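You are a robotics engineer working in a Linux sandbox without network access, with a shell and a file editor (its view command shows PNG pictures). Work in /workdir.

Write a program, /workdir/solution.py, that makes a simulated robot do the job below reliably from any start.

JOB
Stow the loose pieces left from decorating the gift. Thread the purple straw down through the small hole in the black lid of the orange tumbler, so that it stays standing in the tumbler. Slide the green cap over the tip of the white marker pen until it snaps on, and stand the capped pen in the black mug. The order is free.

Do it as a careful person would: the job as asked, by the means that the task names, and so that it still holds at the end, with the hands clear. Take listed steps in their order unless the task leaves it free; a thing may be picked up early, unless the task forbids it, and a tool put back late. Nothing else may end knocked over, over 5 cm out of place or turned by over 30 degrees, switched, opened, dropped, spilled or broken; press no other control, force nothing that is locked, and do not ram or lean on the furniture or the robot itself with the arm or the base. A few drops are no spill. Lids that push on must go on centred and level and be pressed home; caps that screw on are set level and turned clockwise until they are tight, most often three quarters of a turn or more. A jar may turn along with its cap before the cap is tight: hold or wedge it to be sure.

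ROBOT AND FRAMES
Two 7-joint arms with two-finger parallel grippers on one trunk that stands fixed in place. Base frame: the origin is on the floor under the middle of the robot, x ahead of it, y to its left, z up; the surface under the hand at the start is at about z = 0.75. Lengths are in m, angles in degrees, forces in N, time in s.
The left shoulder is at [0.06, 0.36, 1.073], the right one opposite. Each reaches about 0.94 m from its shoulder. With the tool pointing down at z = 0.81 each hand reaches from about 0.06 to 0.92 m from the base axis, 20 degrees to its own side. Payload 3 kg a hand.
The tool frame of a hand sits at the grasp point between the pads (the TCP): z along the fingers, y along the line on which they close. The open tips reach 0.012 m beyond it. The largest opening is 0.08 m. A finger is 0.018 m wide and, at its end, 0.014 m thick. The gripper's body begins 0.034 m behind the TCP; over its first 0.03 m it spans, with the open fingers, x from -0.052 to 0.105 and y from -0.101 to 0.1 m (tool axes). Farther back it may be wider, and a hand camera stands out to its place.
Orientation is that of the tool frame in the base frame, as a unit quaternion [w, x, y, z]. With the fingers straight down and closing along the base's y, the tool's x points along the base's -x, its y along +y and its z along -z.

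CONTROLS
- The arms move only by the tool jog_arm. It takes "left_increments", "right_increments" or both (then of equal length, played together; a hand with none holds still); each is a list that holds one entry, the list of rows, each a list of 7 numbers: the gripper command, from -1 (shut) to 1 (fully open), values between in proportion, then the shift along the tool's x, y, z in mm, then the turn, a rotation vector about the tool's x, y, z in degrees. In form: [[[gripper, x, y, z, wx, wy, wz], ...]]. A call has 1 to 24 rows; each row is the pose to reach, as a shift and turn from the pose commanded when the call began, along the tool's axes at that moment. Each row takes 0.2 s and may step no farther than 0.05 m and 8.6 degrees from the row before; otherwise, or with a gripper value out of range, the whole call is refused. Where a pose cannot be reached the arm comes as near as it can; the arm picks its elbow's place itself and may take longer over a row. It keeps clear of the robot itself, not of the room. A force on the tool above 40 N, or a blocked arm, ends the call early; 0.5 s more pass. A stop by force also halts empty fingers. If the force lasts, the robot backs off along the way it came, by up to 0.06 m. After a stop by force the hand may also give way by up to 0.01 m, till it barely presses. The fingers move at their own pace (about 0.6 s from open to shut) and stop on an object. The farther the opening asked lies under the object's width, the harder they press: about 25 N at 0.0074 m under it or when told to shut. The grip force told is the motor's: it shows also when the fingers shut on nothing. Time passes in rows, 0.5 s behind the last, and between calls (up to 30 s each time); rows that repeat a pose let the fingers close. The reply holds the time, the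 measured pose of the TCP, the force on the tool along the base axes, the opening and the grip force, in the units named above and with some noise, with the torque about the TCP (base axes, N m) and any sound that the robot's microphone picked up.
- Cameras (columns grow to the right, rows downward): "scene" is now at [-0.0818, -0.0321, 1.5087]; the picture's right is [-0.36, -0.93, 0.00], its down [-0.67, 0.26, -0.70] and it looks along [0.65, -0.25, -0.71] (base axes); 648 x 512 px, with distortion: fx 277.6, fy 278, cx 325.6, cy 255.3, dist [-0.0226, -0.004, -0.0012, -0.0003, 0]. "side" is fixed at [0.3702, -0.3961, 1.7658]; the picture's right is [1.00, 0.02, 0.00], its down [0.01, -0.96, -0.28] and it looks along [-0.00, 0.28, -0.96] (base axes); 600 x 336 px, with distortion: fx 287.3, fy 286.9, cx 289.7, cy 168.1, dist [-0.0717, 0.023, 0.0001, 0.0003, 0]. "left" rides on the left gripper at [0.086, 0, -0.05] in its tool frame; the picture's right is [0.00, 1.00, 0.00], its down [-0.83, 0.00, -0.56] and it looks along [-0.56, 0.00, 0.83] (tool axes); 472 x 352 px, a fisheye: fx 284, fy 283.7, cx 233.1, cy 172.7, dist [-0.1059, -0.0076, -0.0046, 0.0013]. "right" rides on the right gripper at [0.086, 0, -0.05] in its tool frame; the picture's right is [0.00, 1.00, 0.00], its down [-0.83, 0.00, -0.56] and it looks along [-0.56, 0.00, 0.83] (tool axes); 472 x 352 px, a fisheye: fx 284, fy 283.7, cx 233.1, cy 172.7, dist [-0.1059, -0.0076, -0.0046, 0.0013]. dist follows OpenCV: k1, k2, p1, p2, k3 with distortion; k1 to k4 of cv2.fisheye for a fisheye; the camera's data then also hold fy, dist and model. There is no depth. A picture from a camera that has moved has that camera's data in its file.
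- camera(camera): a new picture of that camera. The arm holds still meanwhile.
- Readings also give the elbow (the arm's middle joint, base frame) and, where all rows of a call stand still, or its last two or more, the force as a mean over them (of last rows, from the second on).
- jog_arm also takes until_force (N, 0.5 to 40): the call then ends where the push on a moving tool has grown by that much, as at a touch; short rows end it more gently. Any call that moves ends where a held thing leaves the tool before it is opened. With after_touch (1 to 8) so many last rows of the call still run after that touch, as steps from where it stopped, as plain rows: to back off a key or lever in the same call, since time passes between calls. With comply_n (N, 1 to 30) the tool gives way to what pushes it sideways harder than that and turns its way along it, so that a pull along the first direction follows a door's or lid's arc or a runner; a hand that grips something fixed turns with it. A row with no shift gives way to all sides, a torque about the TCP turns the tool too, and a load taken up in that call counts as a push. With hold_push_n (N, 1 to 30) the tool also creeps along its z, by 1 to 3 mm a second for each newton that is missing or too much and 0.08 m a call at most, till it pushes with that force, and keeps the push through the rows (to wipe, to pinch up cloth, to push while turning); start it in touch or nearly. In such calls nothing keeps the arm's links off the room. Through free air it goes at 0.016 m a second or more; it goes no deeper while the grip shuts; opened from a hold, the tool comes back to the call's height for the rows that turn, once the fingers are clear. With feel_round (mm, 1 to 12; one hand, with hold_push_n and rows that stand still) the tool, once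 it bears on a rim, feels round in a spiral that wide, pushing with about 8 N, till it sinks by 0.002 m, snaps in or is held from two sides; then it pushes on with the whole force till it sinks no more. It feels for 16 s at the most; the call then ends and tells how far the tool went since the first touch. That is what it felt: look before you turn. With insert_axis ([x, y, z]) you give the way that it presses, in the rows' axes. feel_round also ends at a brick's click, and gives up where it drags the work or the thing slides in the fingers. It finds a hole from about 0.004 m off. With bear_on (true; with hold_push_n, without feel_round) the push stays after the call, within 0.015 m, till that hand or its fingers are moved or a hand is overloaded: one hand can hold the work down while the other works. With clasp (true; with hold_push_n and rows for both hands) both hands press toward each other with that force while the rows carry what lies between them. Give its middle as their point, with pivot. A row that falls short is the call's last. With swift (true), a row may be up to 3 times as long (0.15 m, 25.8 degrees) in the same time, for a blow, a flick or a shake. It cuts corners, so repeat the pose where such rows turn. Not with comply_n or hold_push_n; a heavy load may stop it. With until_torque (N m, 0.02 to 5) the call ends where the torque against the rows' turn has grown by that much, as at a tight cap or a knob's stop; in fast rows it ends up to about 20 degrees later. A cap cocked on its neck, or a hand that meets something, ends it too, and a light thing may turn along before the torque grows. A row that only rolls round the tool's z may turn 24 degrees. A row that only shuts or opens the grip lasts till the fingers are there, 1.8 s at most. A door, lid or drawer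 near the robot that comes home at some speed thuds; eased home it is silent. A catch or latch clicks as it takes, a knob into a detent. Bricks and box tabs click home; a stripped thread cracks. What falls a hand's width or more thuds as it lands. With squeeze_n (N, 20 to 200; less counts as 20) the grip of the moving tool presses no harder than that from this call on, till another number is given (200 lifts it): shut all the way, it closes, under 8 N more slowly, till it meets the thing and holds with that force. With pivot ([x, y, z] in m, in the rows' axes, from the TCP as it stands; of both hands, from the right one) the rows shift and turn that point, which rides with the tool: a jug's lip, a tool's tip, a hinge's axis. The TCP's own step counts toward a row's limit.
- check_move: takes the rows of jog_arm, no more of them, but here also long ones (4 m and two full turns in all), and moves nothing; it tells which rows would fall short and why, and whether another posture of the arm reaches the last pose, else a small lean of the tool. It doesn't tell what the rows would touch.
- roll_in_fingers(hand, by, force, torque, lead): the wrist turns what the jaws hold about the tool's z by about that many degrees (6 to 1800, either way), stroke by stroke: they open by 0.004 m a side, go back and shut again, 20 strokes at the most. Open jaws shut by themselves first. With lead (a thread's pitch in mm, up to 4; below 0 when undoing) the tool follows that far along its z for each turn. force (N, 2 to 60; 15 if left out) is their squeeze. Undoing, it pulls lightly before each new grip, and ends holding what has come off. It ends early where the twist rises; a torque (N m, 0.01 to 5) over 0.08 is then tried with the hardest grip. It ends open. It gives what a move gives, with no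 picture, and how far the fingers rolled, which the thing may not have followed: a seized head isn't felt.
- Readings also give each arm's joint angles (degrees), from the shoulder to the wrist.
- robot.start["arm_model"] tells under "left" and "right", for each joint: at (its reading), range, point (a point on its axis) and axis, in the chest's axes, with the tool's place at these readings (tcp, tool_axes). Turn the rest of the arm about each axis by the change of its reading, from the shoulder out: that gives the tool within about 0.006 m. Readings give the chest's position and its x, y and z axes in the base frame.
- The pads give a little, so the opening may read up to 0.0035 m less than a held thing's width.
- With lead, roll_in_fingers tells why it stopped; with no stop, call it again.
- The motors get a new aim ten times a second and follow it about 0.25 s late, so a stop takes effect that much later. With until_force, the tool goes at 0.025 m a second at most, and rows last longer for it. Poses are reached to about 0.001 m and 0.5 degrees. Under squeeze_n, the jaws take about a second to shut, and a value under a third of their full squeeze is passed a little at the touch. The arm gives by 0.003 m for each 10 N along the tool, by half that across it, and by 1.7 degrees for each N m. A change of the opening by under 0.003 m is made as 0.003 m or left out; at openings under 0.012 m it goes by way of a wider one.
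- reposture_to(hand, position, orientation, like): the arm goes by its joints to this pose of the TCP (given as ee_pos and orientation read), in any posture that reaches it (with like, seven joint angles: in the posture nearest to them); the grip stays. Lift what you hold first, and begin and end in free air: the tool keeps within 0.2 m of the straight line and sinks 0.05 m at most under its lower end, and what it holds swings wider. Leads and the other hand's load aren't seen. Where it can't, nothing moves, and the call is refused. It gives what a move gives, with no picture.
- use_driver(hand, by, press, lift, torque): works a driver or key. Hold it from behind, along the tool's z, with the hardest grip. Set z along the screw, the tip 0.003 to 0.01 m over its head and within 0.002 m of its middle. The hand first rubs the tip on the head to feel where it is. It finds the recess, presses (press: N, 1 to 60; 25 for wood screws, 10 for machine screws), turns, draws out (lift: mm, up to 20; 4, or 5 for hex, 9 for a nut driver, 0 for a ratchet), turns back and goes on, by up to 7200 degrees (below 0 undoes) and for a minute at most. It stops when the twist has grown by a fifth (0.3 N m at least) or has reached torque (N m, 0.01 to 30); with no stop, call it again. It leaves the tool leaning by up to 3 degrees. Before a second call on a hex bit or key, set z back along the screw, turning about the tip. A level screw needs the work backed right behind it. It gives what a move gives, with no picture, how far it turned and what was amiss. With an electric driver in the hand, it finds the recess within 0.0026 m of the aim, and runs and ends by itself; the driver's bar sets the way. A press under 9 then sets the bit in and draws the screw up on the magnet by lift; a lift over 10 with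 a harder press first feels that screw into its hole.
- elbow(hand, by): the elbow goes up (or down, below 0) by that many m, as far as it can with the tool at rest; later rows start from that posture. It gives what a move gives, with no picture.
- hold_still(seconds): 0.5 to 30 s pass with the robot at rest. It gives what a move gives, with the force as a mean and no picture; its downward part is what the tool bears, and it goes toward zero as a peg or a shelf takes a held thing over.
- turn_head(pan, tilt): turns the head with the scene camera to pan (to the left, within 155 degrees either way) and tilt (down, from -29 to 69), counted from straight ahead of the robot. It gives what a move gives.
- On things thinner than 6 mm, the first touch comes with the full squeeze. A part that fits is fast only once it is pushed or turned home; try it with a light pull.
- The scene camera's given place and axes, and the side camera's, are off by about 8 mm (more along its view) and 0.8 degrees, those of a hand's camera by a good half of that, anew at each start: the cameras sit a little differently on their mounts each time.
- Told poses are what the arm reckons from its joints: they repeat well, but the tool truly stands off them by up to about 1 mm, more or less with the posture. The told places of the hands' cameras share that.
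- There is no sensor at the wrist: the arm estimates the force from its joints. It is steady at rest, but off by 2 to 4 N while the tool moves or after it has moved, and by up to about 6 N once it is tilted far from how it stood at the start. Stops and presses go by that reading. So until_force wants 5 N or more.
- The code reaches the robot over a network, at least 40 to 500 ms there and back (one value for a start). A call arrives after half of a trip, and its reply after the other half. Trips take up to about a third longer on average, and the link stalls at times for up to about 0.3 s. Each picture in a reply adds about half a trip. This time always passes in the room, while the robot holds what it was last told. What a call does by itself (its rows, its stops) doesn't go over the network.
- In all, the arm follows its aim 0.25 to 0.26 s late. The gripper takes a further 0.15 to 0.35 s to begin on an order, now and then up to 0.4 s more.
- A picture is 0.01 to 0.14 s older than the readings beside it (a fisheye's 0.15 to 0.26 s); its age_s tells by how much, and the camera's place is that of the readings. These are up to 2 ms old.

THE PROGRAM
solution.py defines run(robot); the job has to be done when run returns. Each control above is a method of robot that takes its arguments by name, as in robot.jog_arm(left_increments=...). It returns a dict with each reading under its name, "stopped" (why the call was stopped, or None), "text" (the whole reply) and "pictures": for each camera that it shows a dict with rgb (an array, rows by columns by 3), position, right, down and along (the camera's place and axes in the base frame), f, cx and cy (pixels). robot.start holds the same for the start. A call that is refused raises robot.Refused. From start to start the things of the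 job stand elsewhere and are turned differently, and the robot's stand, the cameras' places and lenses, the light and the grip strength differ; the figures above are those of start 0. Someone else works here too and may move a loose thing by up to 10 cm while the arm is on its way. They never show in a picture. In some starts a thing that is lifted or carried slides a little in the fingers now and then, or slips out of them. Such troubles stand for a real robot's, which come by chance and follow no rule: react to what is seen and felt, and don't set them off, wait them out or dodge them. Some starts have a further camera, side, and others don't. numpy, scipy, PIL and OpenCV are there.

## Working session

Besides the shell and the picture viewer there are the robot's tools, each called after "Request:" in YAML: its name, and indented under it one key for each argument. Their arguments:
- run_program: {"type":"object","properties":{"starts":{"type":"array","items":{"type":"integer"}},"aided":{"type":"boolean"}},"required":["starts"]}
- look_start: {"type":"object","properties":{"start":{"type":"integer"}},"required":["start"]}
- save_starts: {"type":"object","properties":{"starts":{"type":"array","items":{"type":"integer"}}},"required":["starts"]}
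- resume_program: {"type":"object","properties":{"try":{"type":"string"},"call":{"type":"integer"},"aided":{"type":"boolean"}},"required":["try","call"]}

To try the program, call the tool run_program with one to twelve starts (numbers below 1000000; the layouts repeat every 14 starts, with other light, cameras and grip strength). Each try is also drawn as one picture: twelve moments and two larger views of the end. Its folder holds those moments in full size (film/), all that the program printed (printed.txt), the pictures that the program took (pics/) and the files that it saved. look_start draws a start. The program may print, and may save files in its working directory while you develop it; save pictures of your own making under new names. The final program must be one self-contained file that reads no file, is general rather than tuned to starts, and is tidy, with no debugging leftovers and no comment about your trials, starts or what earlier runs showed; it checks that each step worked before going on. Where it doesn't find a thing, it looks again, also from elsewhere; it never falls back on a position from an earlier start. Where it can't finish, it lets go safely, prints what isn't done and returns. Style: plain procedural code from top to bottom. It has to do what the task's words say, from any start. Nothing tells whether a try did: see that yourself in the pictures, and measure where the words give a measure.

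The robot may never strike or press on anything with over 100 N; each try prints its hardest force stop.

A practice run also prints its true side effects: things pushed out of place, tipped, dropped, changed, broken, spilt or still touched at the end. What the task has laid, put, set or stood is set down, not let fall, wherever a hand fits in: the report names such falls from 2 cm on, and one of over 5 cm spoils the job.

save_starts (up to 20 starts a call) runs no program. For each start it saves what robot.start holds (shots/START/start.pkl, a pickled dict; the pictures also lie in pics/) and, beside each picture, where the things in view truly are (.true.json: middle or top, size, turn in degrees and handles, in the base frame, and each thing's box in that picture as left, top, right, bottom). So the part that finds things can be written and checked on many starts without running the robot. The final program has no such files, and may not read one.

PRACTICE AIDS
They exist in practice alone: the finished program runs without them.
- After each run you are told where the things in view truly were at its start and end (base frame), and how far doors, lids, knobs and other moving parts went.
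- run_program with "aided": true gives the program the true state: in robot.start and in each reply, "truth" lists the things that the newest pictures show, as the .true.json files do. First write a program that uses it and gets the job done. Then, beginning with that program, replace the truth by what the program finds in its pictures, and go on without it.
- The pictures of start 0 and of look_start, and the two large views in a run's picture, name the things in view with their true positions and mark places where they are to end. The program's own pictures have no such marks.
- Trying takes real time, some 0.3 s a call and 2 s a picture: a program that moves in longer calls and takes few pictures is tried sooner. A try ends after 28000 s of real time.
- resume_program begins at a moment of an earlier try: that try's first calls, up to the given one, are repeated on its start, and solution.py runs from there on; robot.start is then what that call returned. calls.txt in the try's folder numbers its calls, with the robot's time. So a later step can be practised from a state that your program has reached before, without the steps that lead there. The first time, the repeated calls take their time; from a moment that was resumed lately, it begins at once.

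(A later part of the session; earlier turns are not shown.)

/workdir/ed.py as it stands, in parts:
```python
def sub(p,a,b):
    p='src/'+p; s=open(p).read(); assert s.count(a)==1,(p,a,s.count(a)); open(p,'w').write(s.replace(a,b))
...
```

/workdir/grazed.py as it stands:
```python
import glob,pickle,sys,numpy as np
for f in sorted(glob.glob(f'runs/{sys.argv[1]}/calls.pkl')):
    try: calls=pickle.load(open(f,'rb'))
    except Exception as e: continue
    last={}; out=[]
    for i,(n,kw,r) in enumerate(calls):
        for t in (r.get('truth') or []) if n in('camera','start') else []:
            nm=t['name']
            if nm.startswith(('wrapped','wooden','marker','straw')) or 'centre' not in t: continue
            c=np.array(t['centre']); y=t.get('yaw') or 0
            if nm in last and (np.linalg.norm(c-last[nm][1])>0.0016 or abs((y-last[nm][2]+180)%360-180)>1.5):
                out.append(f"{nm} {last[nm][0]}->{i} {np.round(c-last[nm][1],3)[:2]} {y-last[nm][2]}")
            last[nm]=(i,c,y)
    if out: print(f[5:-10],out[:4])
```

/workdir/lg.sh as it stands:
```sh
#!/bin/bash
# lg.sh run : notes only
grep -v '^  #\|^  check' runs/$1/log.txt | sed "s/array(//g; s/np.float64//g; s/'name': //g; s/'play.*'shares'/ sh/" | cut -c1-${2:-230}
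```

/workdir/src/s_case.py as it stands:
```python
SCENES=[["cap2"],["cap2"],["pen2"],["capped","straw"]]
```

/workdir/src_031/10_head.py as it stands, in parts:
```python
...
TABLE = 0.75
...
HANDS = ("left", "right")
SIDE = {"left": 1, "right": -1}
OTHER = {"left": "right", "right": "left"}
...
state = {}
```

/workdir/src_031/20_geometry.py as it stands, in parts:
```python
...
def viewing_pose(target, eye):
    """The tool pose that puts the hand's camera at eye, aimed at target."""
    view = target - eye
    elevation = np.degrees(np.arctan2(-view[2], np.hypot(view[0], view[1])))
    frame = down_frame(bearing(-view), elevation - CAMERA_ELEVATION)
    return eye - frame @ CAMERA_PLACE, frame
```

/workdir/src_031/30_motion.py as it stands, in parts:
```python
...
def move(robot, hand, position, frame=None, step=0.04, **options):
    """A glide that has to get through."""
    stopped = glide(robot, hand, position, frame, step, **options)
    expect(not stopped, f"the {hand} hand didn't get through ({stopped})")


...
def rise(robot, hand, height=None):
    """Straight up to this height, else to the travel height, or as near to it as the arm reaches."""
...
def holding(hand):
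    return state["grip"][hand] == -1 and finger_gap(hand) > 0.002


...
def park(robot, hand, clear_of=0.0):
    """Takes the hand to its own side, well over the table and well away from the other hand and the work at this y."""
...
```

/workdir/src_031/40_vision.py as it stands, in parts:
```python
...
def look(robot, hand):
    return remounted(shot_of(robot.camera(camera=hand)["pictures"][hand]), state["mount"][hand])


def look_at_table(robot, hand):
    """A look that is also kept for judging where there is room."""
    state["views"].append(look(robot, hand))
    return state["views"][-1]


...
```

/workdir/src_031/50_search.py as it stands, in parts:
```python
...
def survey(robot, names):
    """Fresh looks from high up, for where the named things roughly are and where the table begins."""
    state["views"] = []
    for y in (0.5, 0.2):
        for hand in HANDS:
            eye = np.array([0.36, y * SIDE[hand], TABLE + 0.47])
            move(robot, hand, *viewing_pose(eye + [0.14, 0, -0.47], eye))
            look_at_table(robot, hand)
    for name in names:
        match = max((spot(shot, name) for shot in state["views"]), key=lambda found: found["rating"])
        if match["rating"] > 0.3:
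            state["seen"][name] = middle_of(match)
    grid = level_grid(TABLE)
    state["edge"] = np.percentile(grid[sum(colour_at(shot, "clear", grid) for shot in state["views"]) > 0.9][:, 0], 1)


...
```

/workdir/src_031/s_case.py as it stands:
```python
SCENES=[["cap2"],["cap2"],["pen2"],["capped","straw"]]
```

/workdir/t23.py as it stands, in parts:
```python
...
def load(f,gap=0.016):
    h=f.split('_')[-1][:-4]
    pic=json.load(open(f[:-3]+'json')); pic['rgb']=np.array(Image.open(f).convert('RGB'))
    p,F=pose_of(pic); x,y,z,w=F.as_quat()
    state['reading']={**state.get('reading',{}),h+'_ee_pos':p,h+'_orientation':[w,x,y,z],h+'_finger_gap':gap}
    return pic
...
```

View /workdir/v/m.png

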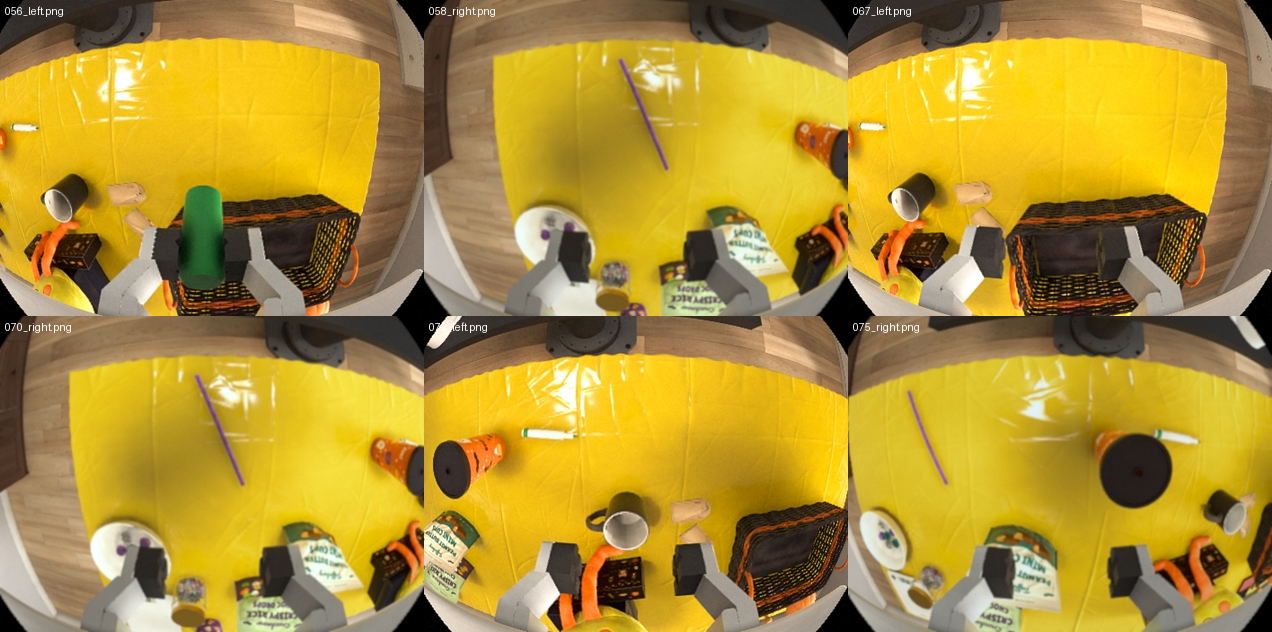

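```bash
cd /workdir && cat > t29.py <<'E'
import glob,pickle,sys,numpy as np
names={'cap':'marker cap','pen':'marker pen','straw':'straw'}
for f in sorted(glob.glob('runs/0[123]*/calls.pkl')):
    try: calls=pickle.load(open(f,'rb'))
    except Exception as e: continue
    for h in('left','right'):
        t0=None; cmd=1; last=None; prevpos=None
        for i,(n,kw,r) in enumerate(calls):
            if h+'_finger_gap' not in r: continue
            if h+'_increments' in kw and n=='jog_arm': cmd=kw[h+'_increments'][0][-1][0]
            g=r[h+'_finger_gap']; p=np.array(r[h+'_ee_pos'])
            lost=None
            if cmd==-1 and g>0.003 and t0 is None: t0=r['clock']; g0=g
            elif t0 is not None and cmd!=-1:
                if abs(cmd+0.125)<1e-6: lost='let'
                else: t0=None
            elif t0 is not None and g<0.002: lost='slip'
            if lost:
                kind='straw' if g0<0.01 else 'pen' if g0<0.0161 else 'cap'
                end=None
                for n2,kw2,r2 in calls[i+3:i+60]:
                    t=[t for t in r2.get('truth',[]) or [] if t['name']==names[kind]] if n2=='camera' else []
                    if t: end=np.array(t[0]['centre']); tilt=t[0]['tilt']; break
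                print(f[5:-10],h[0],lost,kind,'t %.0f'%(r['clock']-t0),'moving' if np.linalg.norm(p-prevpos)>0.003 else 'still','h %.2f'%(p[2]-0.75),np.round(p[:2],2),'->',None if end is None else (np.round(end[:2]-p[:2],2).tolist(),round(end[2],3),tilt)); t0=None
            prevpos=p
E
python3 t29.py | sort -k4,4 -k8,8 | cut -c1-150
```

```text
010_start2 l slip cap t 57 still h 0.28 [0.41 0.6 ] -> ([-0.01, 0.2], np.float64(0.759), 90)
012_start10 l let cap t 4 still h 0.24 [0.47 0.21] -> ([0.0, 0.0], np.float64(0.773), 0)
012_start2 l let cap t 129 still h 0.26 [0.43 0.27] -> ([-0.04, -0.18], np.float64(0.759), 90)
012_start4 l let cap t 151 still h 0.26 [0.39 0.26] -> ([0.02, -0.15], np.float64(0.759), 90)
012_start7 l let cap t 4 still h 0.24 [0.37 0.21] -> ([-0.0, 0.0], np.float64(0.773), 0)
015_start33 l slip cap t 1 moving h 0.12 [0.42 0.21] -> ([0.03, 0.01], np.float64(0.759), 90)
016_start1 l slip cap t 38 still h 0.24 [0.45 0.42] -> ([-0.06, 0.03], np.float64(0.759), 90)
016_start1 r let cap t 13 still h 0.23 [0.43 0.15] -> ([-0.01, 0.2], np.float64(0.759), 90)
016_start10 l let cap t 4 still h 0.24 [0.47 0.21] -> ([0.0, -0.0], np.float64(0.773), 0)
016_start11 l let cap t 4 still h 0.24 [0.42 0.21] -> ([0.0, 0.0], np.float64(0.773), 0)
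016_start12 l let cap t 34 still h 0.33 [0.43 0.23] -> ([0.06, -0.05], np.float64(0.759), 90)
016_start3 l let cap t 84 still h 0.26 [0.43 0.21] -> ([-0.03, 0.07], np.float64(0.759), 90)
016_start5 l let cap t 34 still h 0.33 [0.43 0.28] -> ([-0.1, 0.2], np.float64(0.759), 90)
016_start5 l slip cap t 12 moving h 0.06 [0.36 0.25] -> ([0.13, 0.02], np.float64(0.759), 90)
017_start10 l let cap t 4 still h 0.24 [0.47 0.21] -> ([0.0, 0.0], np.float64(0.773), 0)
017_start5 l let cap t 33 still h 0.33 [0.43 0.28] -> ([-0.01, -0.09], np.float64(0.759), 90)
017_start7 l let cap t 32 still h 0.33 [0.39 0.28] -> ([-0.01, 0.3], np.float64(0.759), 90)
018_start0 l let cap t 60 still h 0.26 [0.43 0.16] -> ([-0.0, -0.07], np.float64(0.759), 90)
018_start12 l let cap t 34 still h 0.33 [0.43 0.23] -> ([0.08, -0.3], np.float64(0.759), 90)
018_start13 l let cap t 4 still h 0.24 [0.37 0.21] -> ([0.0, 0.0], np.float64(0.773), 0)
018_start7 l let cap t 32 still h 0.33 [0.39 0.28] -> ([0.01, -0.29], np.float64(0.774), 2)
018_start8 l let cap t 5 still h 0.24 [0.41 0.26] -> ([0.0, -0.0], np.float64(0.773), 0)
018_start8 l slip cap t 2 moving h 0.11 [0.42 0.26] -> ([-0.0, 0.0], np.float64(0.773), 0)
026_start45678 l slip cap t 2 moving h 0.18 [0.47 0.21] -> ([-0.0, 0.0], np.float64(0.773), 0)
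026_start45678 l slip cap t 76 moving h 0.40 [0.42 0.3 ] -> ([0.01, 0.06], np.float64(0.759), 90)
027_start3 l slip cap t 2 moving h 0.11 [0.42 0.21] -> None
027_start8 l slip cap t 3 moving h 0.22 [0.48 0.58] -> ([0.1, -0.01], np.float64(0.774), 146)
027_start8 l slip cap t 74 moving h 0.26 [0.47 0.54] -> ([0.02, 0.04], np.float64(0.759), 90)
029_start9 l slip cap t 20 moving h 0.13 [0.46 0.45] -> ([0.0, 0.0], np.float64(0.773), 0)
030_start1 l let cap t 71 still h 0.34 [0.43 0.28] -> ([-0.0, -0.01], np.float64(0.759), 90)
030_start12 l let cap t 34 still h 0.33 [0.43 0.23] -> ([-0.05, 0.16], np.float64(0.759), 90)
030_start5 l let cap t 34 still h 0.33 [0.43 0.28] -> ([0.0, -0.13], np.float64(0.759), 90)
030_start6 l let cap t 37 still h 0.33 [0.39 0.33] -> ([0.04, -0.02], np.float64(0.759), 90)
012_start4 r slip pen t 3 moving h 0.22 [0.35 0.21] -> ([0.01, 0.01], np.float64(0.758), 90)
012_start7 r slip pen t 3 moving h 0.24 [ 0.41 -0.25] -> ([-0.02, 0.01], np.float64(0.758), 90)
016_start1 r slip pen t 2 moving h 0.12 [0.4  0.16] -> ([-0.01, 0.03], np.float64(0.758), 90)
016_start6 r let pen t 11 still h 0.20 [0.39 0.2 ] -> ([0.01, 0.07], np.float64(0.758), 90)
017_start1 r let pen t 11 still h 0.20 [0.43 0.15] -> ([0.01, 0.05], np.float64(0.758), 90)
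017_start7 r slip pen t 1 moving h 0.10 [ 0.41 -0.4 ] -> ([-0.04, -0.01], np.float64(0.758), 90)
026_start45678 r slip pen t 2 moving h 0.22 [0.45 0.13] -> ([0.06, -0.03], np.float64(0.758), 90)
027_start8 r slip pen t 106 moving h 0.40 [ 0.43 -0.37] -> ([0.32, -0.02], np.float64(0.758), 90)
028_start2 l slip pen t 2 moving h 0.22 [0.4  0.18] -> ([0.06, -0.01], np.float64(0.758), 90)
028_start2 r slip pen t 2 moving h 0.11 [0.4  0.22] -> ([0.02, -0.01], np.float64(0.758), 90)
028_start2 r slip pen t 3 moving h 0.24 [0.36 0.2 ] -> ([0.04, 0.03], np.float64(0.758), 90)
029_start9 l slip pen t 2 moving h 0.11 [0.4  0.25] -> ([0.03, -0.01], np.float64(0.758), 90)
029_start9 r slip pen t 3 moving h 0.24 [0.34 0.18] -> ([0.01, -0.03], np.float64(0.758), 90)
030_start1 r slip pen t 3 moving h 0.24 [0.4  0.16] -> ([-0.01, 0.0], np.float64(0.758), 90)
030_start13 r let pen t 11 still h 0.20 [0.39 0.15] -> ([0.0, 0.12], np.float64(0.758), 90)
012_start10 r let straw t 4 still h 0.24 [ 0.58 -0.45] -> ([-0.08, 0.05], np.float64(0.754), 3)
012_start2 r let straw t 17 still h 0.41 [ 0.45 -0.01] -> ([-0.0, 0.01], np.float64(0.869), 91)
012_start4 l slip straw t 18 moving h 0.05 [ 0.36 -0.2 ] -> ([0.02, -0.03], np.float64(0.754), 142)
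012_start4 r let straw t 19 still h 0.41 [ 0.4  -0.01] -> ([0.0, -0.01], np.float64(1.037), 107)
012_start7 r let straw t 4 still h 0.24 [ 0.42 -0.33] -> ([-0.09, 0.02], np.float64(0.754), 1)
016_start10 r let straw t 17 still h 0.41 [ 0.5  -0.06] -> ([0.0, 0.01], np.float64(0.869), 92)
016_start11 r let straw t 19 still h 0.41 [ 0.45 -0.06] -> ([0.0, 0.01], np.float64(0.869), 89)
016_start3 r let straw t 5 still h 0.24 [ 0.41 -0.31] -> ([0.07, -0.06], np.float64(0.754), 1)
017_start10 r let straw t 12 still h 0.42 [ 0.5  -0.06] -> ([0.0, 0.02], np.float64(0.869), 93)
018_start0 r let straw t 4 still h 0.24 [ 0.51 -0.45] -> ([-0.09, -0.04], np.float64(0.754), 1)
018_start13 r let straw t 20 still h 0.41 [ 0.4  -0.06] -> ([0.0, 0.01], np.float64(0.869), 89)
018_start8 r let straw t 18 still h 0.41 [ 0.45 -0.01] -> ([0.0, 0.01], np.float64(0.869), 90)
027_start8 r slip straw t 85 still h 0.41 [ 0.45 -0.01] -> ([0.26, 0.02], np.float64(0.754), 125)
```

```bash
cd /workdir && python3 - <<'E'
from ed import *
sub('50_search.py','''    """Fresh looks from high up, for where the named things roughly are and where the table begins."""
    state["views"] = []
    for y in (0.5, 0.2):
        for hand in HANDS:
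            eye = np.array([0.36, y * SIDE[hand], TABLE + 0.47])
            move(robot, hand, *viewing_pose(eye + [0.14, 0, -0.47], eye))
            look_at_table(robot, hand)
''','''    """Fresh looks from high up, for where the named things roughly are and where the table begins.

    A hand with a load waits at its side, as long as the other one is free to look."""
    state["views"] = []
    lookers = [hand for hand in HANDS if not holding(hand)] or HANDS
    if len(lookers) == 1:
        park(robot, OTHER[lookers[0]])
    for y in (0.5, 0.2) if len(lookers) == 2 else (0.5, 0.2, -0.1):
        for hand in lookers:
            eye = np.array([0.36, y * SIDE[hand], TABLE + 0.47])
            move(robot, hand, *viewing_pose(eye + [0.14, 0, -0.47], eye))
            look_at_table(robot, hand)
''')
sub('90_run.py','''    for hand in HANDS:
        rise(robot, hand, TABLE + 0.3)
    for hand in sorted(''','''    for hand in HANDS:
        if SIDE[hand] * state["aim"][hand][0][1] < 0.4:
            rise(robot, hand, TABLE + 0.3)
    for hand in sorted(''')
E
echo 'SCENES=[["cap2"],["pen2"],["pen","straw"],["capped","straw"]]' > src/s_case.py && ./build.sh src/s_drop.py src/s_case.py && diff <(cat src_031/[1-9]*.py) <(cat src/[1-9]*.py)
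```

```text
593c593,595
<     """Fresh looks from high up, for where the named things roughly are and where the table begins."""
---
>     """Fresh looks from high up, for where the named things roughly are and where the table begins.
> 
>     A hand with a load waits at its side, as long as the other one is free to look."""
595,596c597,601
<     for y in (0.5, 0.2):
<         for hand in HANDS:
---
>     lookers = [hand for hand in HANDS if not holding(hand)] or HANDS
>     if len(lookers) == 1:
>         park(robot, OTHER[lookers[0]])
>     for y in (0.5, 0.2) if len(lookers) == 2 else (0.5, 0.2, -0.1):
>         for hand in lookers:
1310c1315,1316
<         rise(robot, hand, TABLE + 0.3)
---
>         if SIDE[hand] * state["aim"][hand][0][1] < 0.4:
>             rise(robot, hand, TABLE + 0.3)
```

```bash
cd /workdir && python3 - <<'E'
from ed import *
sub('50_search.py','else (0.5, 0.2, -0.1):','else (-0.1, 0.2, 0.5):')
E
./build.sh src/s_drop.py src/s_case.py
```

```text
(no output)
```

Request:
run_program:
  starts: [0,2,3,4,7,8,10,11]
  aided: true

```text
start 0: the program ran to its end; ended at 361 s after 214 calls; force stops 0; side effects: none; picture: runs/033_start0/film.png
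truly, at the start (base frame, m): straw middle [0.422, -0.481, 0.754], turned -157.0 degrees; straw hole top [0.45, -0.1, 0.754], turned -100.0 degrees; marker pen middle [0.399, 0.129, 0.758], turned 1.0 degrees; mug top [0.583, 0.191, 0.757], turned -89.0 degrees; mug middle [0.583, 0.173, 0.797], turned -89.0 degrees; candy corn plush toy middle [0.753, 0.142, 0.894]; tumbler lid middle [0.45, -0.1, 0.92], turned -90.0 degrees; wooden gift tag middle [0.59, 0.325, 0.752], turned -82.0 degrees; black bath bomb box middle [0.748, 0.102, 0.804], turned -79.0 degrees; pouch of peanut butter cups middle [0.655, -0.275, 0.847], turned -112.0 degrees; wooden gift tag middle [0.67, 0.35, 0.752], turned -140.0 degrees; halloween tumbler middle [0.45, -0.1, 0.836], turned -90.0 degrees; marker cap middle [0.417, 0.16, 0.773], turned -90.0 degrees; navy box lid middle [0.856, 0.116, 0.862], turned -78.0 degrees; navy gift box middle [0.856, 0.116, 0.816], turned -78.0 degrees; bath bomb box flap middle [0.773, -0.022, 0.803], turned to 0.0 degrees (shut 0.0, open 150.0)
truly, at the end (base frame, m): straw middle [0.449, -0.101, 0.869], turned 92.0 degrees; straw hole top [0.45, -0.1, 0.754], turned -100.0 degrees; marker pen middle [0.582, 0.191, 0.816], turned 50.0 degrees; marker cap middle [0.582, 0.191, 0.868], turned 17.0 degrees; wooden gift tag middle [0.59, 0.325, 0.752], turned -82.0 degrees; pouch of peanut butter cups middle [0.655, -0.275, 0.847], turned -112.0 degrees; tumbler lid middle [0.45, -0.1, 0.92], turned -90.0 degrees; wooden gift tag middle [0.67, 0.35, 0.752], turned -140.0 degrees; mug middle [0.583, 0.173, 0.797], turned -89.0 degrees; halloween tumbler middle [0.45, -0.1, 0.836], turned -90.0 degrees; boo basket middle [0.715, 0.61, 0.846], turned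 -87.0 degrees; wrapped peanut butter cup middle [0.664, -0.646, 0.762], turned 70.0 degrees; pouch of crispy chocolates middle [0.8, -0.365, 0.845], turned -102.0 degrees; candy jar lid middle [0.8, -0.55, 0.862], turned -90.0 degrees; wrapped peanut butter cup middle [0.648, -0.687, 0.762], turned 110.0 degrees; candy bowl middle [0.68, -0.675, 0.781], turned -90.0 degrees
truly, parts that move: bath bomb box flap turns from 0 (shut) to 150 (open) degrees: 0 at the start, 0 to 0 on the way, 0 at the end
Setback: the capped pen can't be made out in the fingers
Setback: the straw slipped out

start 2: the program ran to its end; ended at 602 s after 307 calls; force stops 0; side effects: none; picture: runs/033_start2/film.png
truly, at the start (base frame, m): straw middle [0.37, -0.263, 0.754], turned 73.0 degrees; straw hole top [0.45, 0.0, 0.754], turned -100.0 degrees; marker pen middle [0.399, 0.229, 0.758], turned 1.0 degrees; mug top [0.558, 0.226, 0.757], turned -160.0 degrees; tumbler lid middle [0.45, 0.0, 0.92], turned -90.0 degrees; pouch of peanut butter cups middle [0.655, -0.175, 0.847], turned -112.0 degrees; halloween tumbler middle [0.45, 0.0, 0.836], turned -90.0 degrees; candy corn plush toy middle [0.753, 0.242, 0.894]; mug middle [0.541, 0.22, 0.797], turned -160.0 degrees; black bath bomb box middle [0.748, 0.202, 0.804], turned -79.0 degrees; navy box lid middle [0.856, 0.216, 0.862], turned -78.0 degrees; marker cap middle [0.417, 0.26, 0.773], turned -90.0 degrees; pouch of crispy chocolates middle [0.8, -0.265, 0.845], turned -102.0 degrees; wooden gift tag middle [0.59, 0.425, 0.752], turned -82.0 degrees; wooden gift tag middle [0.67, 0.45, 0.752], turned -140.0 degrees; bath bomb box flap middle [0.773, 0.078, 0.803], turned to 0.0 degrees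 (shut 0.0, open 150.0)
truly, at the end (base frame, m): straw middle [0.451, 0.0, 0.869], turned 126.0 degrees; straw hole top [0.45, 0.0, 0.754], turned -100.0 degrees; marker pen middle [0.558, 0.227, 0.816], turned -57.0 degrees; mug top [0.558, 0.226, 0.757], turned -160.0 degrees; marker cap middle [0.558, 0.227, 0.868], turned -88.0 degrees; wooden gift tag middle [0.59, 0.425, 0.752], turned -82.0 degrees; mug middle [0.541, 0.22, 0.797], turned -160.0 degrees; wooden gift tag middle [0.67, 0.45, 0.752], turned -140.0 degrees; wrapped peanut butter cup middle [0.664, -0.546, 0.762], turned 70.0 degrees; wrapped peanut butter cup middle [0.648, -0.587, 0.762], turned 110.0 degrees; candy bowl middle [0.68, -0.575, 0.781], turned -90.0 degrees; pouch of peanut butter cups middle [0.655, -0.175, 0.847], turned -112.0 degrees; wrapped peanut butter cup middle [0.683, -0.579, 0.762], turned -90.0 degrees; wrapped peanut butter cup middle [0.702, -0.55, 0.762], turned 30.0 degrees; candy jar lid middle [0.8, -0.45, 0.862], turned -90.0 degrees; wrapped peanut butter cup middle [0.691, -0.609, 0.762], turned -50.0 degrees
truly, parts that move: bath bomb box flap turns from 0 (shut) to 150 (open) degrees: 0 at the start, 0 to 0 on the way, 0 at the end
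Setback: the left hand didn't get through (the held thing left the tool)
Setback: nothing is left in the fingers

start 3: the program ran to its end; ended at 1278 s after 722 calls; force stops 0; side effects: none; picture: runs/033_start3/film.png
truly, at the start (base frame, m): straw middle [0.477, -0.378, 0.754], turned 135.0 degrees; straw hole top [0.45, -0.05, 0.754], turned -100.0 degrees; marker pen middle [0.399, 0.179, 0.758], turned 1.0 degrees; mug top [0.567, 0.256, 0.757], turned -179.0 degrees; pouch of peanut butter cups middle [0.655, -0.225, 0.847], turned -112.0 degrees; tumbler lid middle [0.45, -0.05, 0.92], turned -90.0 degrees; mug middle [0.549, 0.255, 0.797], turned -179.0 degrees; candy corn plush toy middle [0.753, 0.192, 0.894]; marker cap middle [0.417, 0.21, 0.773], turned -90.0 degrees; black bath bomb box middle [0.748, 0.152, 0.804], turned -79.0 degrees; pouch of crispy chocolates middle [0.8, -0.315, 0.845], turned -102.0 degrees; halloween tumbler middle [0.45, -0.05, 0.836], turned -90.0 degrees; wooden gift tag middle [0.59, 0.375, 0.752], turned -82.0 degrees; navy box lid middle [0.856, 0.166, 0.862], turned -78.0 degrees; bath bomb box flap middle [0.773, 0.028, 0.803], turned to 0.0 degrees (shut 0.0, open 150.0); wooden gift tag middle [0.67, 0.4, 0.752], turned -140.0 degrees
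truly, at the end (base frame, m): straw middle [0.451, -0.05, 0.869], turned 14.0 degrees; straw hole top [0.45, -0.05, 0.754], turned -100.0 degrees; marker pen middle [0.43, 0.17, 0.809], turned -105.0 degrees; mug top [0.567, 0.256, 0.757], turned -179.0 degrees; wooden gift tag middle [0.59, 0.375, 0.752], turned -82.0 degrees; mug middle [0.549, 0.255, 0.797], turned -179.0 degrees; marker cap middle [0.43, 0.17, 0.861], turned -170.0 degrees; pouch of peanut butter cups middle [0.655, -0.225, 0.847], turned -112.0 degrees; wooden gift tag middle [0.67, 0.4, 0.752], turned -140.0 degrees; wrapped peanut butter cup middle [0.664, -0.596, 0.762], turned 70.0 degrees; wrapped peanut butter cup middle [0.648, -0.637, 0.762], turned 110.0 degrees; candy bowl middle [0.68, -0.625, 0.781], turned -90.0 degrees; tumbler lid middle [0.45, -0.05, 0.92], turned -90.0 degrees; candy jar lid middle [0.8, -0.5, 0.862], turned -90.0 degrees; wrapped peanut butter cup middle [0.702, -0.6, 0.762], turned 30.0 degrees; wrapped peanut butter cup middle [0.683, -0.629, 0.762], turned -90.0 degrees
truly, parts that move: bath bomb box flap turns from 0 (shut) to 150 (open) degrees: 0 at the start, 0 to 0 on the way, 0 at the end
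Setback: the capped pen can't be made out in the fingers
Setback: the capped pen is nowhere to be seen
Setback: the capped pen is nowhere to be seen
Setback: the capped pen is nowhere to be seen
Setback: the capped pen is nowhere to be seen
Setback: the capped pen is nowhere to be seen
Setback: the capped pen is nowhere to be seen
Setback: the capped pen is nowhere to be seen
Setback: the capped pen is nowhere to be seen
Setback: the capped pen is nowhere to be seen
Setback: the capped pen is nowhere to be seen
Setback: the capped pen is nowhere to be seen
Not done: the capped pen is not in the mug
Setback: the straw slipped out

start 4: the program ran to its end; ended at 495 s after 221 calls; force stops 0; side effects: none; picture: runs/033_start4/film.png
truly, at the start (base frame, m): straw middle [0.398, -0.238, 0.754], turned 29.0 degrees; straw hole top [0.4, 0.0, 0.754], turned -100.0 degrees; marker pen middle [0.349, 0.229, 0.758], turned 1.0 degrees; mug top [0.503, 0.285, 0.757], turned -105.0 degrees; pouch of peanut butter cups middle [0.605, -0.175, 0.847], turned -112.0 degrees; tumbler lid middle [0.4, 0.0, 0.92], turned -90.0 degrees; mug middle [0.498, 0.268, 0.797], turned -105.0 degrees; candy corn plush toy middle [0.703, 0.242, 0.894]; pouch of crispy chocolates middle [0.75, -0.265, 0.845], turned -102.0 degrees; halloween tumbler middle [0.4, 0.0, 0.836], turned -90.0 degrees; wooden gift tag middle [0.54, 0.425, 0.752], turned -82.0 degrees; marker cap middle [0.367, 0.26, 0.773], turned -90.0 degrees; wooden gift tag middle [0.62, 0.45, 0.752], turned -140.0 degrees; black bath bomb box middle [0.698, 0.202, 0.804], turned -79.0 degrees; navy box lid middle [0.806, 0.216, 0.862], turned -78.0 degrees; bath bomb box flap middle [0.723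, 0.078, 0.803], turned to 0.0 degrees (shut 0.0, open 150.0)
truly, at the end (base frame, m): straw middle [0.4, 0.0, 0.869], turned 112.0 degrees; straw hole top [0.4, 0.0, 0.754], turned -100.0 degrees; marker pen middle [0.52, 0.299, 0.816], turned 41.0 degrees; marker cap middle [0.52, 0.299, 0.868], turned -115.0 degrees; mug middle [0.498, 0.268, 0.797], turned -105.0 degrees; wooden gift tag middle [0.54, 0.425, 0.752], turned -82.0 degrees; wooden gift tag middle [0.62, 0.45, 0.752], turned -140.0 degrees; wrapped peanut butter cup middle [0.614, -0.546, 0.762], turned 70.0 degrees; wrapped peanut butter cup middle [0.598, -0.587, 0.762], turned 110.0 degrees; candy bowl middle [0.63, -0.575, 0.781], turned -90.0 degrees; pouch of peanut butter cups middle [0.605, -0.175, 0.847], turned -112.0 degrees; wrapped peanut butter cup middle [0.633, -0.579, 0.762], turned -90.0 degrees; wrapped peanut butter cup middle [0.652, -0.55, 0.762], turned 30.0 degrees; candy jar lid middle [0.75, -0.45, 0.862], turned -90.0 degrees; wrapped peanut butter cup middle [0.641, -0.609, 0.762], turned -50.0 degrees; wrapped peanut butter cup middle [0.664, -0.585, 0.762], turned -10.0 degrees
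truly, parts that move: bath bomb box flap turns from 0 (shut) to 150 (open) degrees: 0 at the start, 0 to 0 on the way, 0 at the end
Setback: the pen slipped out

start 7: the program ran to its end; ended at 471 s after 261 calls; force stops 0; side effects: none; picture: runs/033_start7/film.png
truly, at the start (base frame, m): straw middle [0.329, -0.304, 0.754], turned 166.0 degrees; straw hole top [0.4, -0.05, 0.754], turned -100.0 degrees; marker pen middle [0.349, 0.179, 0.758], turned 1.0 degrees; mug top [0.503, 0.217, 0.757], turned 156.0 degrees; pouch of peanut butter cups middle [0.605, -0.225, 0.847], turned -112.0 degrees; candy corn plush toy middle [0.703, 0.192, 0.894]; mug middle [0.487, 0.224, 0.797], turned 156.0 degrees; tumbler lid middle [0.4, -0.05, 0.92], turned -90.0 degrees; black bath bomb box middle [0.698, 0.152, 0.804], turned -79.0 degrees; navy box lid middle [0.806, 0.166, 0.862], turned -78.0 degrees; halloween tumbler middle [0.4, -0.05, 0.836], turned -90.0 degrees; pouch of crispy chocolates middle [0.75, -0.315, 0.845], turned -102.0 degrees; wooden gift tag middle [0.54, 0.375, 0.752], turned -82.0 degrees; wooden gift tag middle [0.62, 0.4, 0.752], turned -140.0 degrees; navy gift box middle [0.806, 0.166, 0.816], turned -78.0 degrees; bath bomb box flap middle [0.723, 0.028, 0.803], turned to 0.0 degrees (shut 0.0, open 150.0)
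truly, at the end (base frame, m): straw middle [0.4, -0.051, 0.869], turned 54.0 degrees; straw hole top [0.4, -0.05, 0.754], turned -100.0 degrees; marker pen middle [0.504, 0.216, 0.816], turned -11.0 degrees; mug top [0.503, 0.217, 0.757], turned 156.0 degrees; marker cap middle [0.504, 0.216, 0.868], turned 35.0 degrees; wooden gift tag middle [0.54, 0.375, 0.752], turned -82.0 degrees; mug middle [0.487, 0.224, 0.797], turned 156.0 degrees; pouch of peanut butter cups middle [0.605, -0.225, 0.847], turned -112.0 degrees; wooden gift tag middle [0.62, 0.4, 0.752], turned -140.0 degrees; wrapped peanut butter cup middle [0.614, -0.596, 0.762], turned 70.0 degrees; wrapped peanut butter cup middle [0.598, -0.637, 0.762], turned 110.0 degrees; candy bowl middle [0.63, -0.625, 0.781], turned -90.0 degrees; candy jar lid middle [0.75, -0.5, 0.862], turned -90.0 degrees; tumbler lid middle [0.4, -0.05, 0.92], turned -90.0 degrees; wrapped peanut butter cup middle [0.652, -0.6, 0.762], turned 30.0 degrees; wrapped peanut butter cup middle [0.633, -0.629, 0.762], turned -90.0 degrees
truly, parts that move: bath bomb box flap turns from 0 (shut) to 150 (open) degrees: 0 at the start, 0 to 0 on the way, 0 at the end
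Setback: the cap slipped out
Setback: the right hand didn't get through (the held thing left the tool)

start 8: the program ran to its end; ended at 397 s after 195 calls; force stops 0; side effects: none; picture: runs/033_start8/film.png
truly, at the start (base frame, m): straw middle [0.404, -0.322, 0.754], turned -62.0 degrees; straw hole top [0.45, 0.0, 0.754], turned -100.0 degrees; marker pen middle [0.399, 0.229, 0.758], turned 1.0 degrees; mug top [0.543, 0.294, 0.757], turned 28.0 degrees; pouch of peanut butter cups middle [0.655, -0.175, 0.847], turned -112.0 degrees; mug middle [0.559, 0.302, 0.797], turned 28.0 degrees; tumbler lid middle [0.45, 0.0, 0.92], turned -90.0 degrees; candy corn plush toy middle [0.753, 0.242, 0.894]; pouch of crispy chocolates middle [0.8, -0.265, 0.845], turned -102.0 degrees; marker cap middle [0.417, 0.26, 0.773], turned -90.0 degrees; black bath bomb box middle [0.748, 0.202, 0.804], turned -79.0 degrees; halloween tumbler middle [0.45, 0.0, 0.836], turned -90.0 degrees; candy jar lid middle [0.8, -0.45, 0.862], turned -90.0 degrees; wooden gift tag middle [0.59, 0.425, 0.752], turned -82.0 degrees; navy box lid middle [0.856, 0.216, 0.862], turned -78.0 degrees; bath bomb box flap middle [0.773, 0.078, 0.803], turned to 0.0 degrees (shut 0.0, open 150.0)
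truly, at the end (base frame, m): straw middle [0.45, 0.001, 0.869], turned 62.0 degrees; straw hole top [0.45, 0.0, 0.754], turned -100.0 degrees; marker pen middle [0.542, 0.294, 0.816], turned -45.0 degrees; mug top [0.543, 0.294, 0.757], turned 28.0 degrees; marker cap middle [0.542, 0.294, 0.868], turned -52.0 degrees; mug middle [0.559, 0.302, 0.797], turned 28.0 degrees; wooden gift tag middle [0.59, 0.425, 0.752], turned -82.0 degrees; wooden gift tag middle [0.67, 0.45, 0.752], turned -140.0 degrees; wrapped peanut butter cup middle [0.664, -0.546, 0.762], turned 70.0 degrees; wrapped peanut butter cup middle [0.648, -0.587, 0.762], turned 110.0 degrees; candy bowl middle [0.68, -0.575, 0.781], turned -90.0 degrees; pouch of peanut butter cups middle [0.655, -0.175, 0.847], turned -112.0 degrees; wrapped peanut butter cup middle [0.683, -0.579, 0.762], turned -90.0 degrees; wrapped peanut butter cup middle [0.702, -0.55, 0.762], turned 30.0 degrees; candy jar lid middle [0.8, -0.45, 0.862], turned -90.0 degrees; wrapped peanut butter cup middle [0.691, -0.609, 0.762], turned -50.0 degrees
truly, parts that move: bath bomb box flap turns from 0 (shut) to 150 (open) degrees: 0 at the start, 0 to 0 on the way, 0 at the end
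Setback: the straw slipped out

start 10: the program ran to its end; ended at 1286 s after 842 calls; force stops 0; side effects: marker on the floor; picture: runs/033_start10/film.png
truly, at the start (base frame, m): straw middle [0.503, -0.404, 0.754], turned -30.0 degrees; straw hole top [0.5, -0.05, 0.754], turned -100.0 degrees; marker pen middle [0.449, 0.179, 0.758], turned 1.0 degrees; mug top [0.577, 0.178, 0.757], turned -19.0 degrees; mug middle [0.594, 0.172, 0.797], turned -19.0 degrees; tumbler lid middle [0.5, -0.05, 0.92], turned -90.0 degrees; halloween tumbler middle [0.5, -0.05, 0.836], turned -90.0 degrees; marker cap middle [0.467, 0.21, 0.773], turned -90.0 degrees; candy corn plush toy middle [0.803, 0.192, 0.894]; pouch of peanut butter cups middle [0.705, -0.225, 0.847], turned -112.0 degrees; black bath bomb box middle [0.798, 0.152, 0.804], turned -79.0 degrees; wooden gift tag middle [0.64, 0.375, 0.752], turned -82.0 degrees; navy box lid middle [0.906, 0.166, 0.862], turned -78.0 degrees; wooden gift tag middle [0.72, 0.4, 0.752], turned -140.0 degrees; pouch of crispy chocolates middle [0.85, -0.315, 0.845], turned -102.0 degrees
truly, at the end (base frame, m): straw middle [0.5, -0.05, 0.869], turned 130.0 degrees; straw hole top [0.5, -0.05, 0.754], turned -100.0 degrees; marker pen middle [0.121, 0.73, 0.008], turned -159.0 degrees; mug top [0.577, 0.178, 0.757], turned -19.0 degrees; marker cap middle [0.461, 0.399, 0.773], turned -90.0 degrees; wooden gift tag middle [0.64, 0.375, 0.752], turned -82.0 degrees; pouch of peanut butter cups middle [0.705, -0.225, 0.847], turned -112.0 degrees; wooden gift tag middle [0.72, 0.4, 0.752], turned -140.0 degrees; mug middle [0.594, 0.172, 0.797], turned -19.0 degrees; wrapped peanut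 butter cup middle [0.714, -0.596, 0.762], turned 70.0 degrees; wrapped peanut butter cup middle [0.698, -0.637, 0.762], turned 110.0 degrees; tumbler lid middle [0.5, -0.05, 0.92], turned -90.0 degrees; candy bowl middle [0.73, -0.625, 0.781], turned -90.0 degrees; candy jar lid middle [0.85, -0.5, 0.862], turned -90.0 degrees; wrapped peanut butter cup middle [0.753, -0.599, 0.762], turned 30.0 degrees; wrapped peanut butter cup middle [0.733, -0.629, 0.762], turned -90.0 degrees
truly, parts that move: bath bomb box flap turns from 0 (shut) to 150 (open) degrees: 0 at the start, 0 to 0 on the way, 0 at the end
Setback: the pen is nowhere to be seen
Setback: the pen is nowhere to be seen
Setback: the pen is nowhere to be seen
Setback: the pen is nowhere to be seen
Setback: the pen is nowhere to be seen
Setback: the pen is nowhere to be seen
Setback: the pen is nowhere to be seen
Setback: the pen is nowhere to be seen
Setback: the pen is nowhere to be seen
Setback: the pen is nowhere to be seen
Setback: the pen is nowhere to be seen
Setback: the pen is nowhere to be seen
Not done: the capped pen is not in the mug
Setback: the straw slipped out

start 11: the program ran to its end; ended at 330 s after 170 calls; force stops 0; side effects: none; picture: runs/033_start11/film.png
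truly, at the start (base frame, m): straw middle [0.421, -0.449, 0.754], turned -177.0 degrees; straw hole top [0.45, -0.05, 0.754], turned -100.0 degrees; marker pen middle [0.399, 0.179, 0.758], turned 1.0 degrees; mug top [0.542, 0.132, 0.757], turned -88.0 degrees; candy corn plush toy middle [0.753, 0.192, 0.894]; tumbler lid middle [0.45, -0.05, 0.92], turned -90.0 degrees; black bath bomb box middle [0.748, 0.152, 0.804], turned -79.0 degrees; mug middle [0.543, 0.114, 0.797], turned -88.0 degrees; navy box lid middle [0.856, 0.166, 0.862], turned -78.0 degrees; pouch of peanut butter cups middle [0.655, -0.225, 0.847], turned -112.0 degrees; wooden gift tag middle [0.59, 0.375, 0.752], turned -82.0 degrees; halloween tumbler middle [0.45, -0.05, 0.836], turned -90.0 degrees; wooden gift tag middle [0.67, 0.4, 0.752], turned -140.0 degrees; navy gift box middle [0.856, 0.166, 0.816], turned -78.0 degrees; marker cap middle [0.417, 0.21, 0.773], turned -90.0 degrees; bath bomb box flap middle [0.773, 0.028, 0.803], turned to 0.0 degrees (shut 0.0, open 150.0)
truly, at the end (base frame, m): straw middle [0.45, -0.051, 0.869], turned 71.0 degrees; straw hole top [0.45, -0.05, 0.754], turned -100.0 degrees; marker pen middle [0.541, 0.131, 0.816], turned -132.0 degrees; mug top [0.542, 0.132, 0.757], turned -88.0 degrees; wooden gift tag middle [0.59, 0.375, 0.752], turned -82.0 degrees; pouch of peanut butter cups middle [0.655, -0.225, 0.847], turned -112.0 degrees; wooden gift tag middle [0.67, 0.4, 0.752], turned -140.0 degrees; marker cap middle [0.541, 0.131, 0.868], turned -20.0 degrees; wrapped peanut butter cup middle [0.664, -0.596, 0.762], turned 70.0 degrees; mug middle [0.543, 0.114, 0.797], turned -88.0 degrees; wrapped peanut butter cup middle [0.648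, -0.637, 0.762], turned 110.0 degrees; candy bowl middle [0.68, -0.625, 0.781], turned -90.0 degrees; tumbler lid middle [0.45, -0.05, 0.92], turned -90.0 degrees; candy jar lid middle [0.8, -0.5, 0.862], turned -90.0 degrees; wrapped peanut butter cup middle [0.702, -0.6, 0.762], turned 30.0 degrees; wrapped peanut butter cup middle [0.683, -0.629, 0.762], turned -90.0 degrees
truly, parts that move: bath bomb box flap turns from 0 (shut) to 150 (open) degrees: 0 at the start, 0 to 0 on the way, 0 at the end
Setback: the straw slipped out
```

```bash
cd /workdir; ./lg.sh 033_start4 170 | grep -v "^sight\|^held\|^mouth\|^$\|^closer\|^straw\|^passes" | head -40; n=$(grep -n "^tail" runs/033_start4/log.txt | head -1 | cut -d: -f1); sed -n "$((n-10)),$((n+9))p" runs/033_start4/log.txt | sed "s/array(//g; s/np.float64//g" | cut -c1-230; echo; ./lg.sh 033_start2 150 | grep -v "^sight\|^held\|^mouth\|^$\|^closer\|^straw\|^passes" | head -30; python3 grazed.py '033_*' 2>&1 | tail
```

```text
*** CASE pen2
grasp cap left 12 24 [0.3659 0.2593 0.788 ] 180.0 0.7987639179322058 [54.4 54.5 47.5  5.3  9.5 47.8 53.8 53.7 49.   7.3  5.4  5.2  0.8  1.   1.1  1.3  8.2 47.2 53.8 54.5 
grasp pen right 6 14 [0.3448 0.2047 0.7631] 90.94738504020712 1.0 [ 3.4  4.2  1.6  2.4 14.2 16.   1.   1.8  1.3  2.1  2.3  3.1  4.   4.8]
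*** LET GO right [0.39   0.1995 0.9497]
Setback: the pen slipped out
grasp pen right 272 14 [0.3504 0.2681 0.7631] -53.192805501188836 12.507838264299803 [20.4 22.2 49.7 56.3 37.2 45.3 28.6 28.6 20.9 21.  19.4 20.3 20.3 28.9]
lay {'pen', 'origin': [0.0661, 0.    , 0.0052]), 'axis': [-1.    , -0.    ,  0.0045])} [0.302  0.25   0.7641] -90.00000000000001 5.818639895872601
grasp pen right 2 14 [0.2976 0.223  0.7631] 73.85876487215138 1.5147928994082842 [ 3.4  4.2  1.5  2.3 31.3 32.2  6.9  8.5  1.4  2.2  2.4  3.2  4.1  4.9]
pushed ((0.10725427210098104), (0.00018331965313476446))
pushed ((0.08870678913818549), (0.0001619071962398933))
mug [0.6119 0.1019 0.845 ] 0.15225358307361603 {'capped pen', 'origin': [ 0.0002,  0.0001, -0.0056]), 'axis': [-0.0153, -0.0005,  0.9999])}
mug [0.5031 0.2851 0.8451] 0.5950035573164238 {'capped pen', 'origin': [ 0.0013,  0.0004, -0.0057]), 'axis': [-0.0209, -0.0062,  0.9998])}
tail [0.5041 0.2847 0.7588] the force on the tool changed by as much as was asked
around [0.2661] [0.0014 0.0014 0.    ]
in mug [np.float32(0.98736286), np.float32(0.98568165)]
grasp straw left 39 2 [ 0.3917 -0.2393  0.7631] 28.75980889762033 6.000000000000001 [31.  17.5]
lay {'straw', 'origin': [0.1156, 0.    , 0.0087]), 'axis': [-1., -0.,  0.])} [ 0.405  -0.3     0.7631] -59.99999999999999 10.408846048187128
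grasp straw right 1 2 [ 0.4466 -0.3824  0.7641] -59.893119240570265 0.0 [0.8 0. ]
tip [ 0.0004 -0.0006  0.0036]
bottom [ 0.3994 -0.0007  0.7538] 0.7488132483702381
in tumbler [np.float32(0.74563044), np.float32(0.7450738)]
mug [0.6119 0.1019 0.845 ] 0.15225358307361603 {'name': 'capped pen', 'origin': [ 0.0002,  0.0001, -0.0056]), 'axis': [-0.0153, -0.0005,  0.9999])}
  #121 279.0 l 5 [0.4956, 0.2804, 1.0899] F [-0.1, 0.2, -1.0] gap 0.0167 [ 10 -19   0 136   0  63 -60]  
  #122 282.1 l 11 [0.4845, 0.3737, 1.1165] F [-1.6, -0.9, -1.4] gap 0.0167 [ -1  -6  -1 117  -1  96  -1]  
  #123 camera left idx 129 [('traw', [0.398, -0.238, 0.754], 29.0, 0), (' pen', [0.456, 0.373, 1.051], 90.0, 25), (' cap', [0.478, 0.373, 1.099], -69.0, 25)]
  #124 285.6 l 8 [0.5017, 0.2844, 0.9946] F [-0.6, 0.1, -0.4] gap 0.0167 [  7 -11   3 144   0  47 -36]  
  #125 camera left idx 131 [('traw', [0.398, -0.238, 0.754], 29.0, 0), (' pen', [0.503, 0.283, 0.923], 45.0, 1), (' cap', [0.503, 0.284, 0.975], -112.0, 1)]
sight left [0.6538] [0.6809] 0.0010167990403706752
mug [0.5031 0.2851 0.8451] 0.5950035573164238 {'name': 'capped pen', 'origin': [ 0.0013,  0.0004, -0.0057]), 'axis': [-0.0209, -0.0062,  0.9998])}
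  #126 288.5 l 3 [0.5034, 0.2843, 0.9888] F [-0.5, -0.3, -0.2] gap 0.0167 [  7 -10   3 143   0  48 -35]  
  #127 294.0 l 24 [0.5049, 0.2843, 0.8876] F [-0.3, -0.7, 0.6] gap 0.0167 [  7   3   3 146  -2  31 -34] {'until_force': 7} {'stopped': 'stopped in row 23 (left hand): the force on the tool changed'}
tail [0.5041 0.2847 0.7588] the force on the tool changed by as much as was asked
  #128 camera left idx 134 [('traw', [0.398, -0.238, 0.754], 29.0, 0), (' pen', [0.505, 0.284, 0.816], 45.0, 0), (' cap', [0.505, 0.283, 0.868], -112.0, 0)]
around [0.2661] [0.0014 0.0014 0.    ]
  #129 296.7 l 3 [0.5049, 0.2842, 0.8877] F [-0.2, -0.9, -0.5] gap 0.0601 [  7   3   3 146  -2  31 -34]  
  #130 299.7 l 10 [0.4586, 0.3303, 0.8883] F [-0.2, -1.0, 0.6] gap 0.0601 [  4  -4   0 156  -2  29 -39]  
  #131 301.8 l 6 [0.4589, 0.3302, 0.9895] F [-0.2, -0.3, -0.1] gap 0.0601 [  4 -19   0 152  -1  48 -40]  
  #132 304.4 l 8 [0.4882, 0.3548, 1.0483] F [-0.8, 0.2, -1.8] gap 0.0601 [ -1  -5   2 125   0  83   1]  
  #133 camera left idx 139 [('traw', [0.398, -0.238, 0.754], 29.0, 0), (' pen', [0.52, 0.299, 0.816], 41.0, 0), (' cap', [0.52, 0.299, 0.868], -115.0, 0)]
  #134 307.1 l 5 [0.4879, 0.2148, 1.0486] F [-0.9, 0.0, -0.5] gap 0.0601 [  6  -1  10 121   6  83  14]  
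  #135 camera left idx 141 [('traw', [0.398, -0.238, 0.754], 29.0, 0), (' pen', [0.52, 0.299, 0.816], 41.0, 0), (' cap', [0.52, 0.299, 0.868], -115.0, 0)]

*** CASE pen2
grasp cap left 12 24 [0.4168 0.2589 0.788 ] 180.0 4.242640687119286 [47.6  6.1  8.4 14.2 44.2 27.  36.4 13.2  7.4  7.2  5.5  5.4  4.2  4.4  5.5 12.5 4
grasp pen right 290 14 [0.3988 0.2486 0.7631] -73.35987993421887 11.187792899408285 [12.4 16.2 15.4 17.4 17.1 19.6 16.  16.8 15.6 16.7 16.9 15.7 15.1 
lay {'pen', 'origin': [0.0775, 0.    , 0.0046]), 'axis': [-1.   , -0.   ,  0.003])} [0.362  0.3    0.7635] -90.00000000000001 7.239178897812835
Setback: the left hand didn't get through (the held thing left the tool)
grasp cap left 81 7 [0.3681 0.6307 0.7631] -54.86992945238628 6.0 [36.4 34.4 33.1 32.6 32.8 33.8 35.5]
lay {'cap', 'origin': [0.0233, 0.    , 0.0047]), 'axis': [-1.    ,  0.    ,  0.0009])} [0.462  0.3    0.7634] 0.0 19.294963303435104
grasp cap left 79 7 [0.4636 0.3005 0.7631] 163.9844406531412 7.514792899408285 [74.7 66.9 42.7 31.3 48.3 75.  81.1]
grasp cap left 131 7 [0.4506 0.3005 0.7631] 179.59472350385346 6.27 [10.6  8.7  7.6  7.2 16.6 19.5 42.3]
lay {'cap', 'origin': [-0.0365,  0.    ,  0.0046]), 'axis': [ 1.   ,  0.   , -0.002])} [0.362  0.15   0.7632] 119.99999999999999 12.283499550927873
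grasp cap right 3 7 [0.3625 0.1496 0.7631] 115.70958991721477 0.49204068823786656 [4.4 5.3 1.  0.5 0.7 1.7 3.4]
*** LET GO right [0.431  0.2016 0.9799]
Setback: nothing is left in the fingers
grasp cap left 71 7 [0.4009 0.3549 0.7631] 93.67002482750291 6.484335983100709 [35.4 64.5 43.3 33.  33.3 34.2 36. ]
lay {'cap', 'origin': [-0.0234,  0.    ,  0.0043]), 'axis': [ 1.    , -0.    , -0.0042])} [0.362  0.15   0.7631] 119.99999999999999 15.551870033345116
grasp cap right 3 7 [0.3568 0.1611 0.7631] 119.06564397914111 0.4453241929386786 [10.3  7.5  1.   0.4  0.7  1.6  3.4]
grasp pen right 6 14 [0.3634 0.2522 0.7631] 90.40622136515623 1.0 [ 3.4  4.2  1.6  2.3 17.1 18.8  1.   1.8  1.3  2.1  2.3  3.1  4.   4.8]
pushed ((0.08827593826786573), (0.00035306651753997986))
mug [0.5589 0.2253 0.8451] 0.689352145257061 {'capped pen', 'origin': [ 0.0056, -0.0006, -0.0118]), 'axis': [-0.0361,  0.0008,  0.9993])}
tail [0.5595 0.2253 0.7602] the force on the tool changed by as much as was asked
around [0.4889] [0.0008 0.0005 0.0003]
in mug [np.float32(0.99971724), np.float32(0.9739802)]
grasp straw left 39 2 [ 0.37   -0.2622  0.7631] 73.10527774434848 6.000000000000001 [31.   9.1]
lay {'straw', 'origin': [0.1154, 0.    , 0.0089]), 'axis': [-1.    , -0.    , -0.0024])} [ 0.462  -0.25    0.7631] 90.0 3.8316216471319007
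grasp straw right 1 2 [ 0.4623 -0.3416  0.7641] -90.02728775188231 0.0 [49.6  0. ]
tip [ 0.0003 -0.0005  0.0043]
bottom [ 0.4484 -0.0002  0.7549] 0.7509347407805319
in tumbler [np.float32(0.734287), np.float32(0.73732007)]
```

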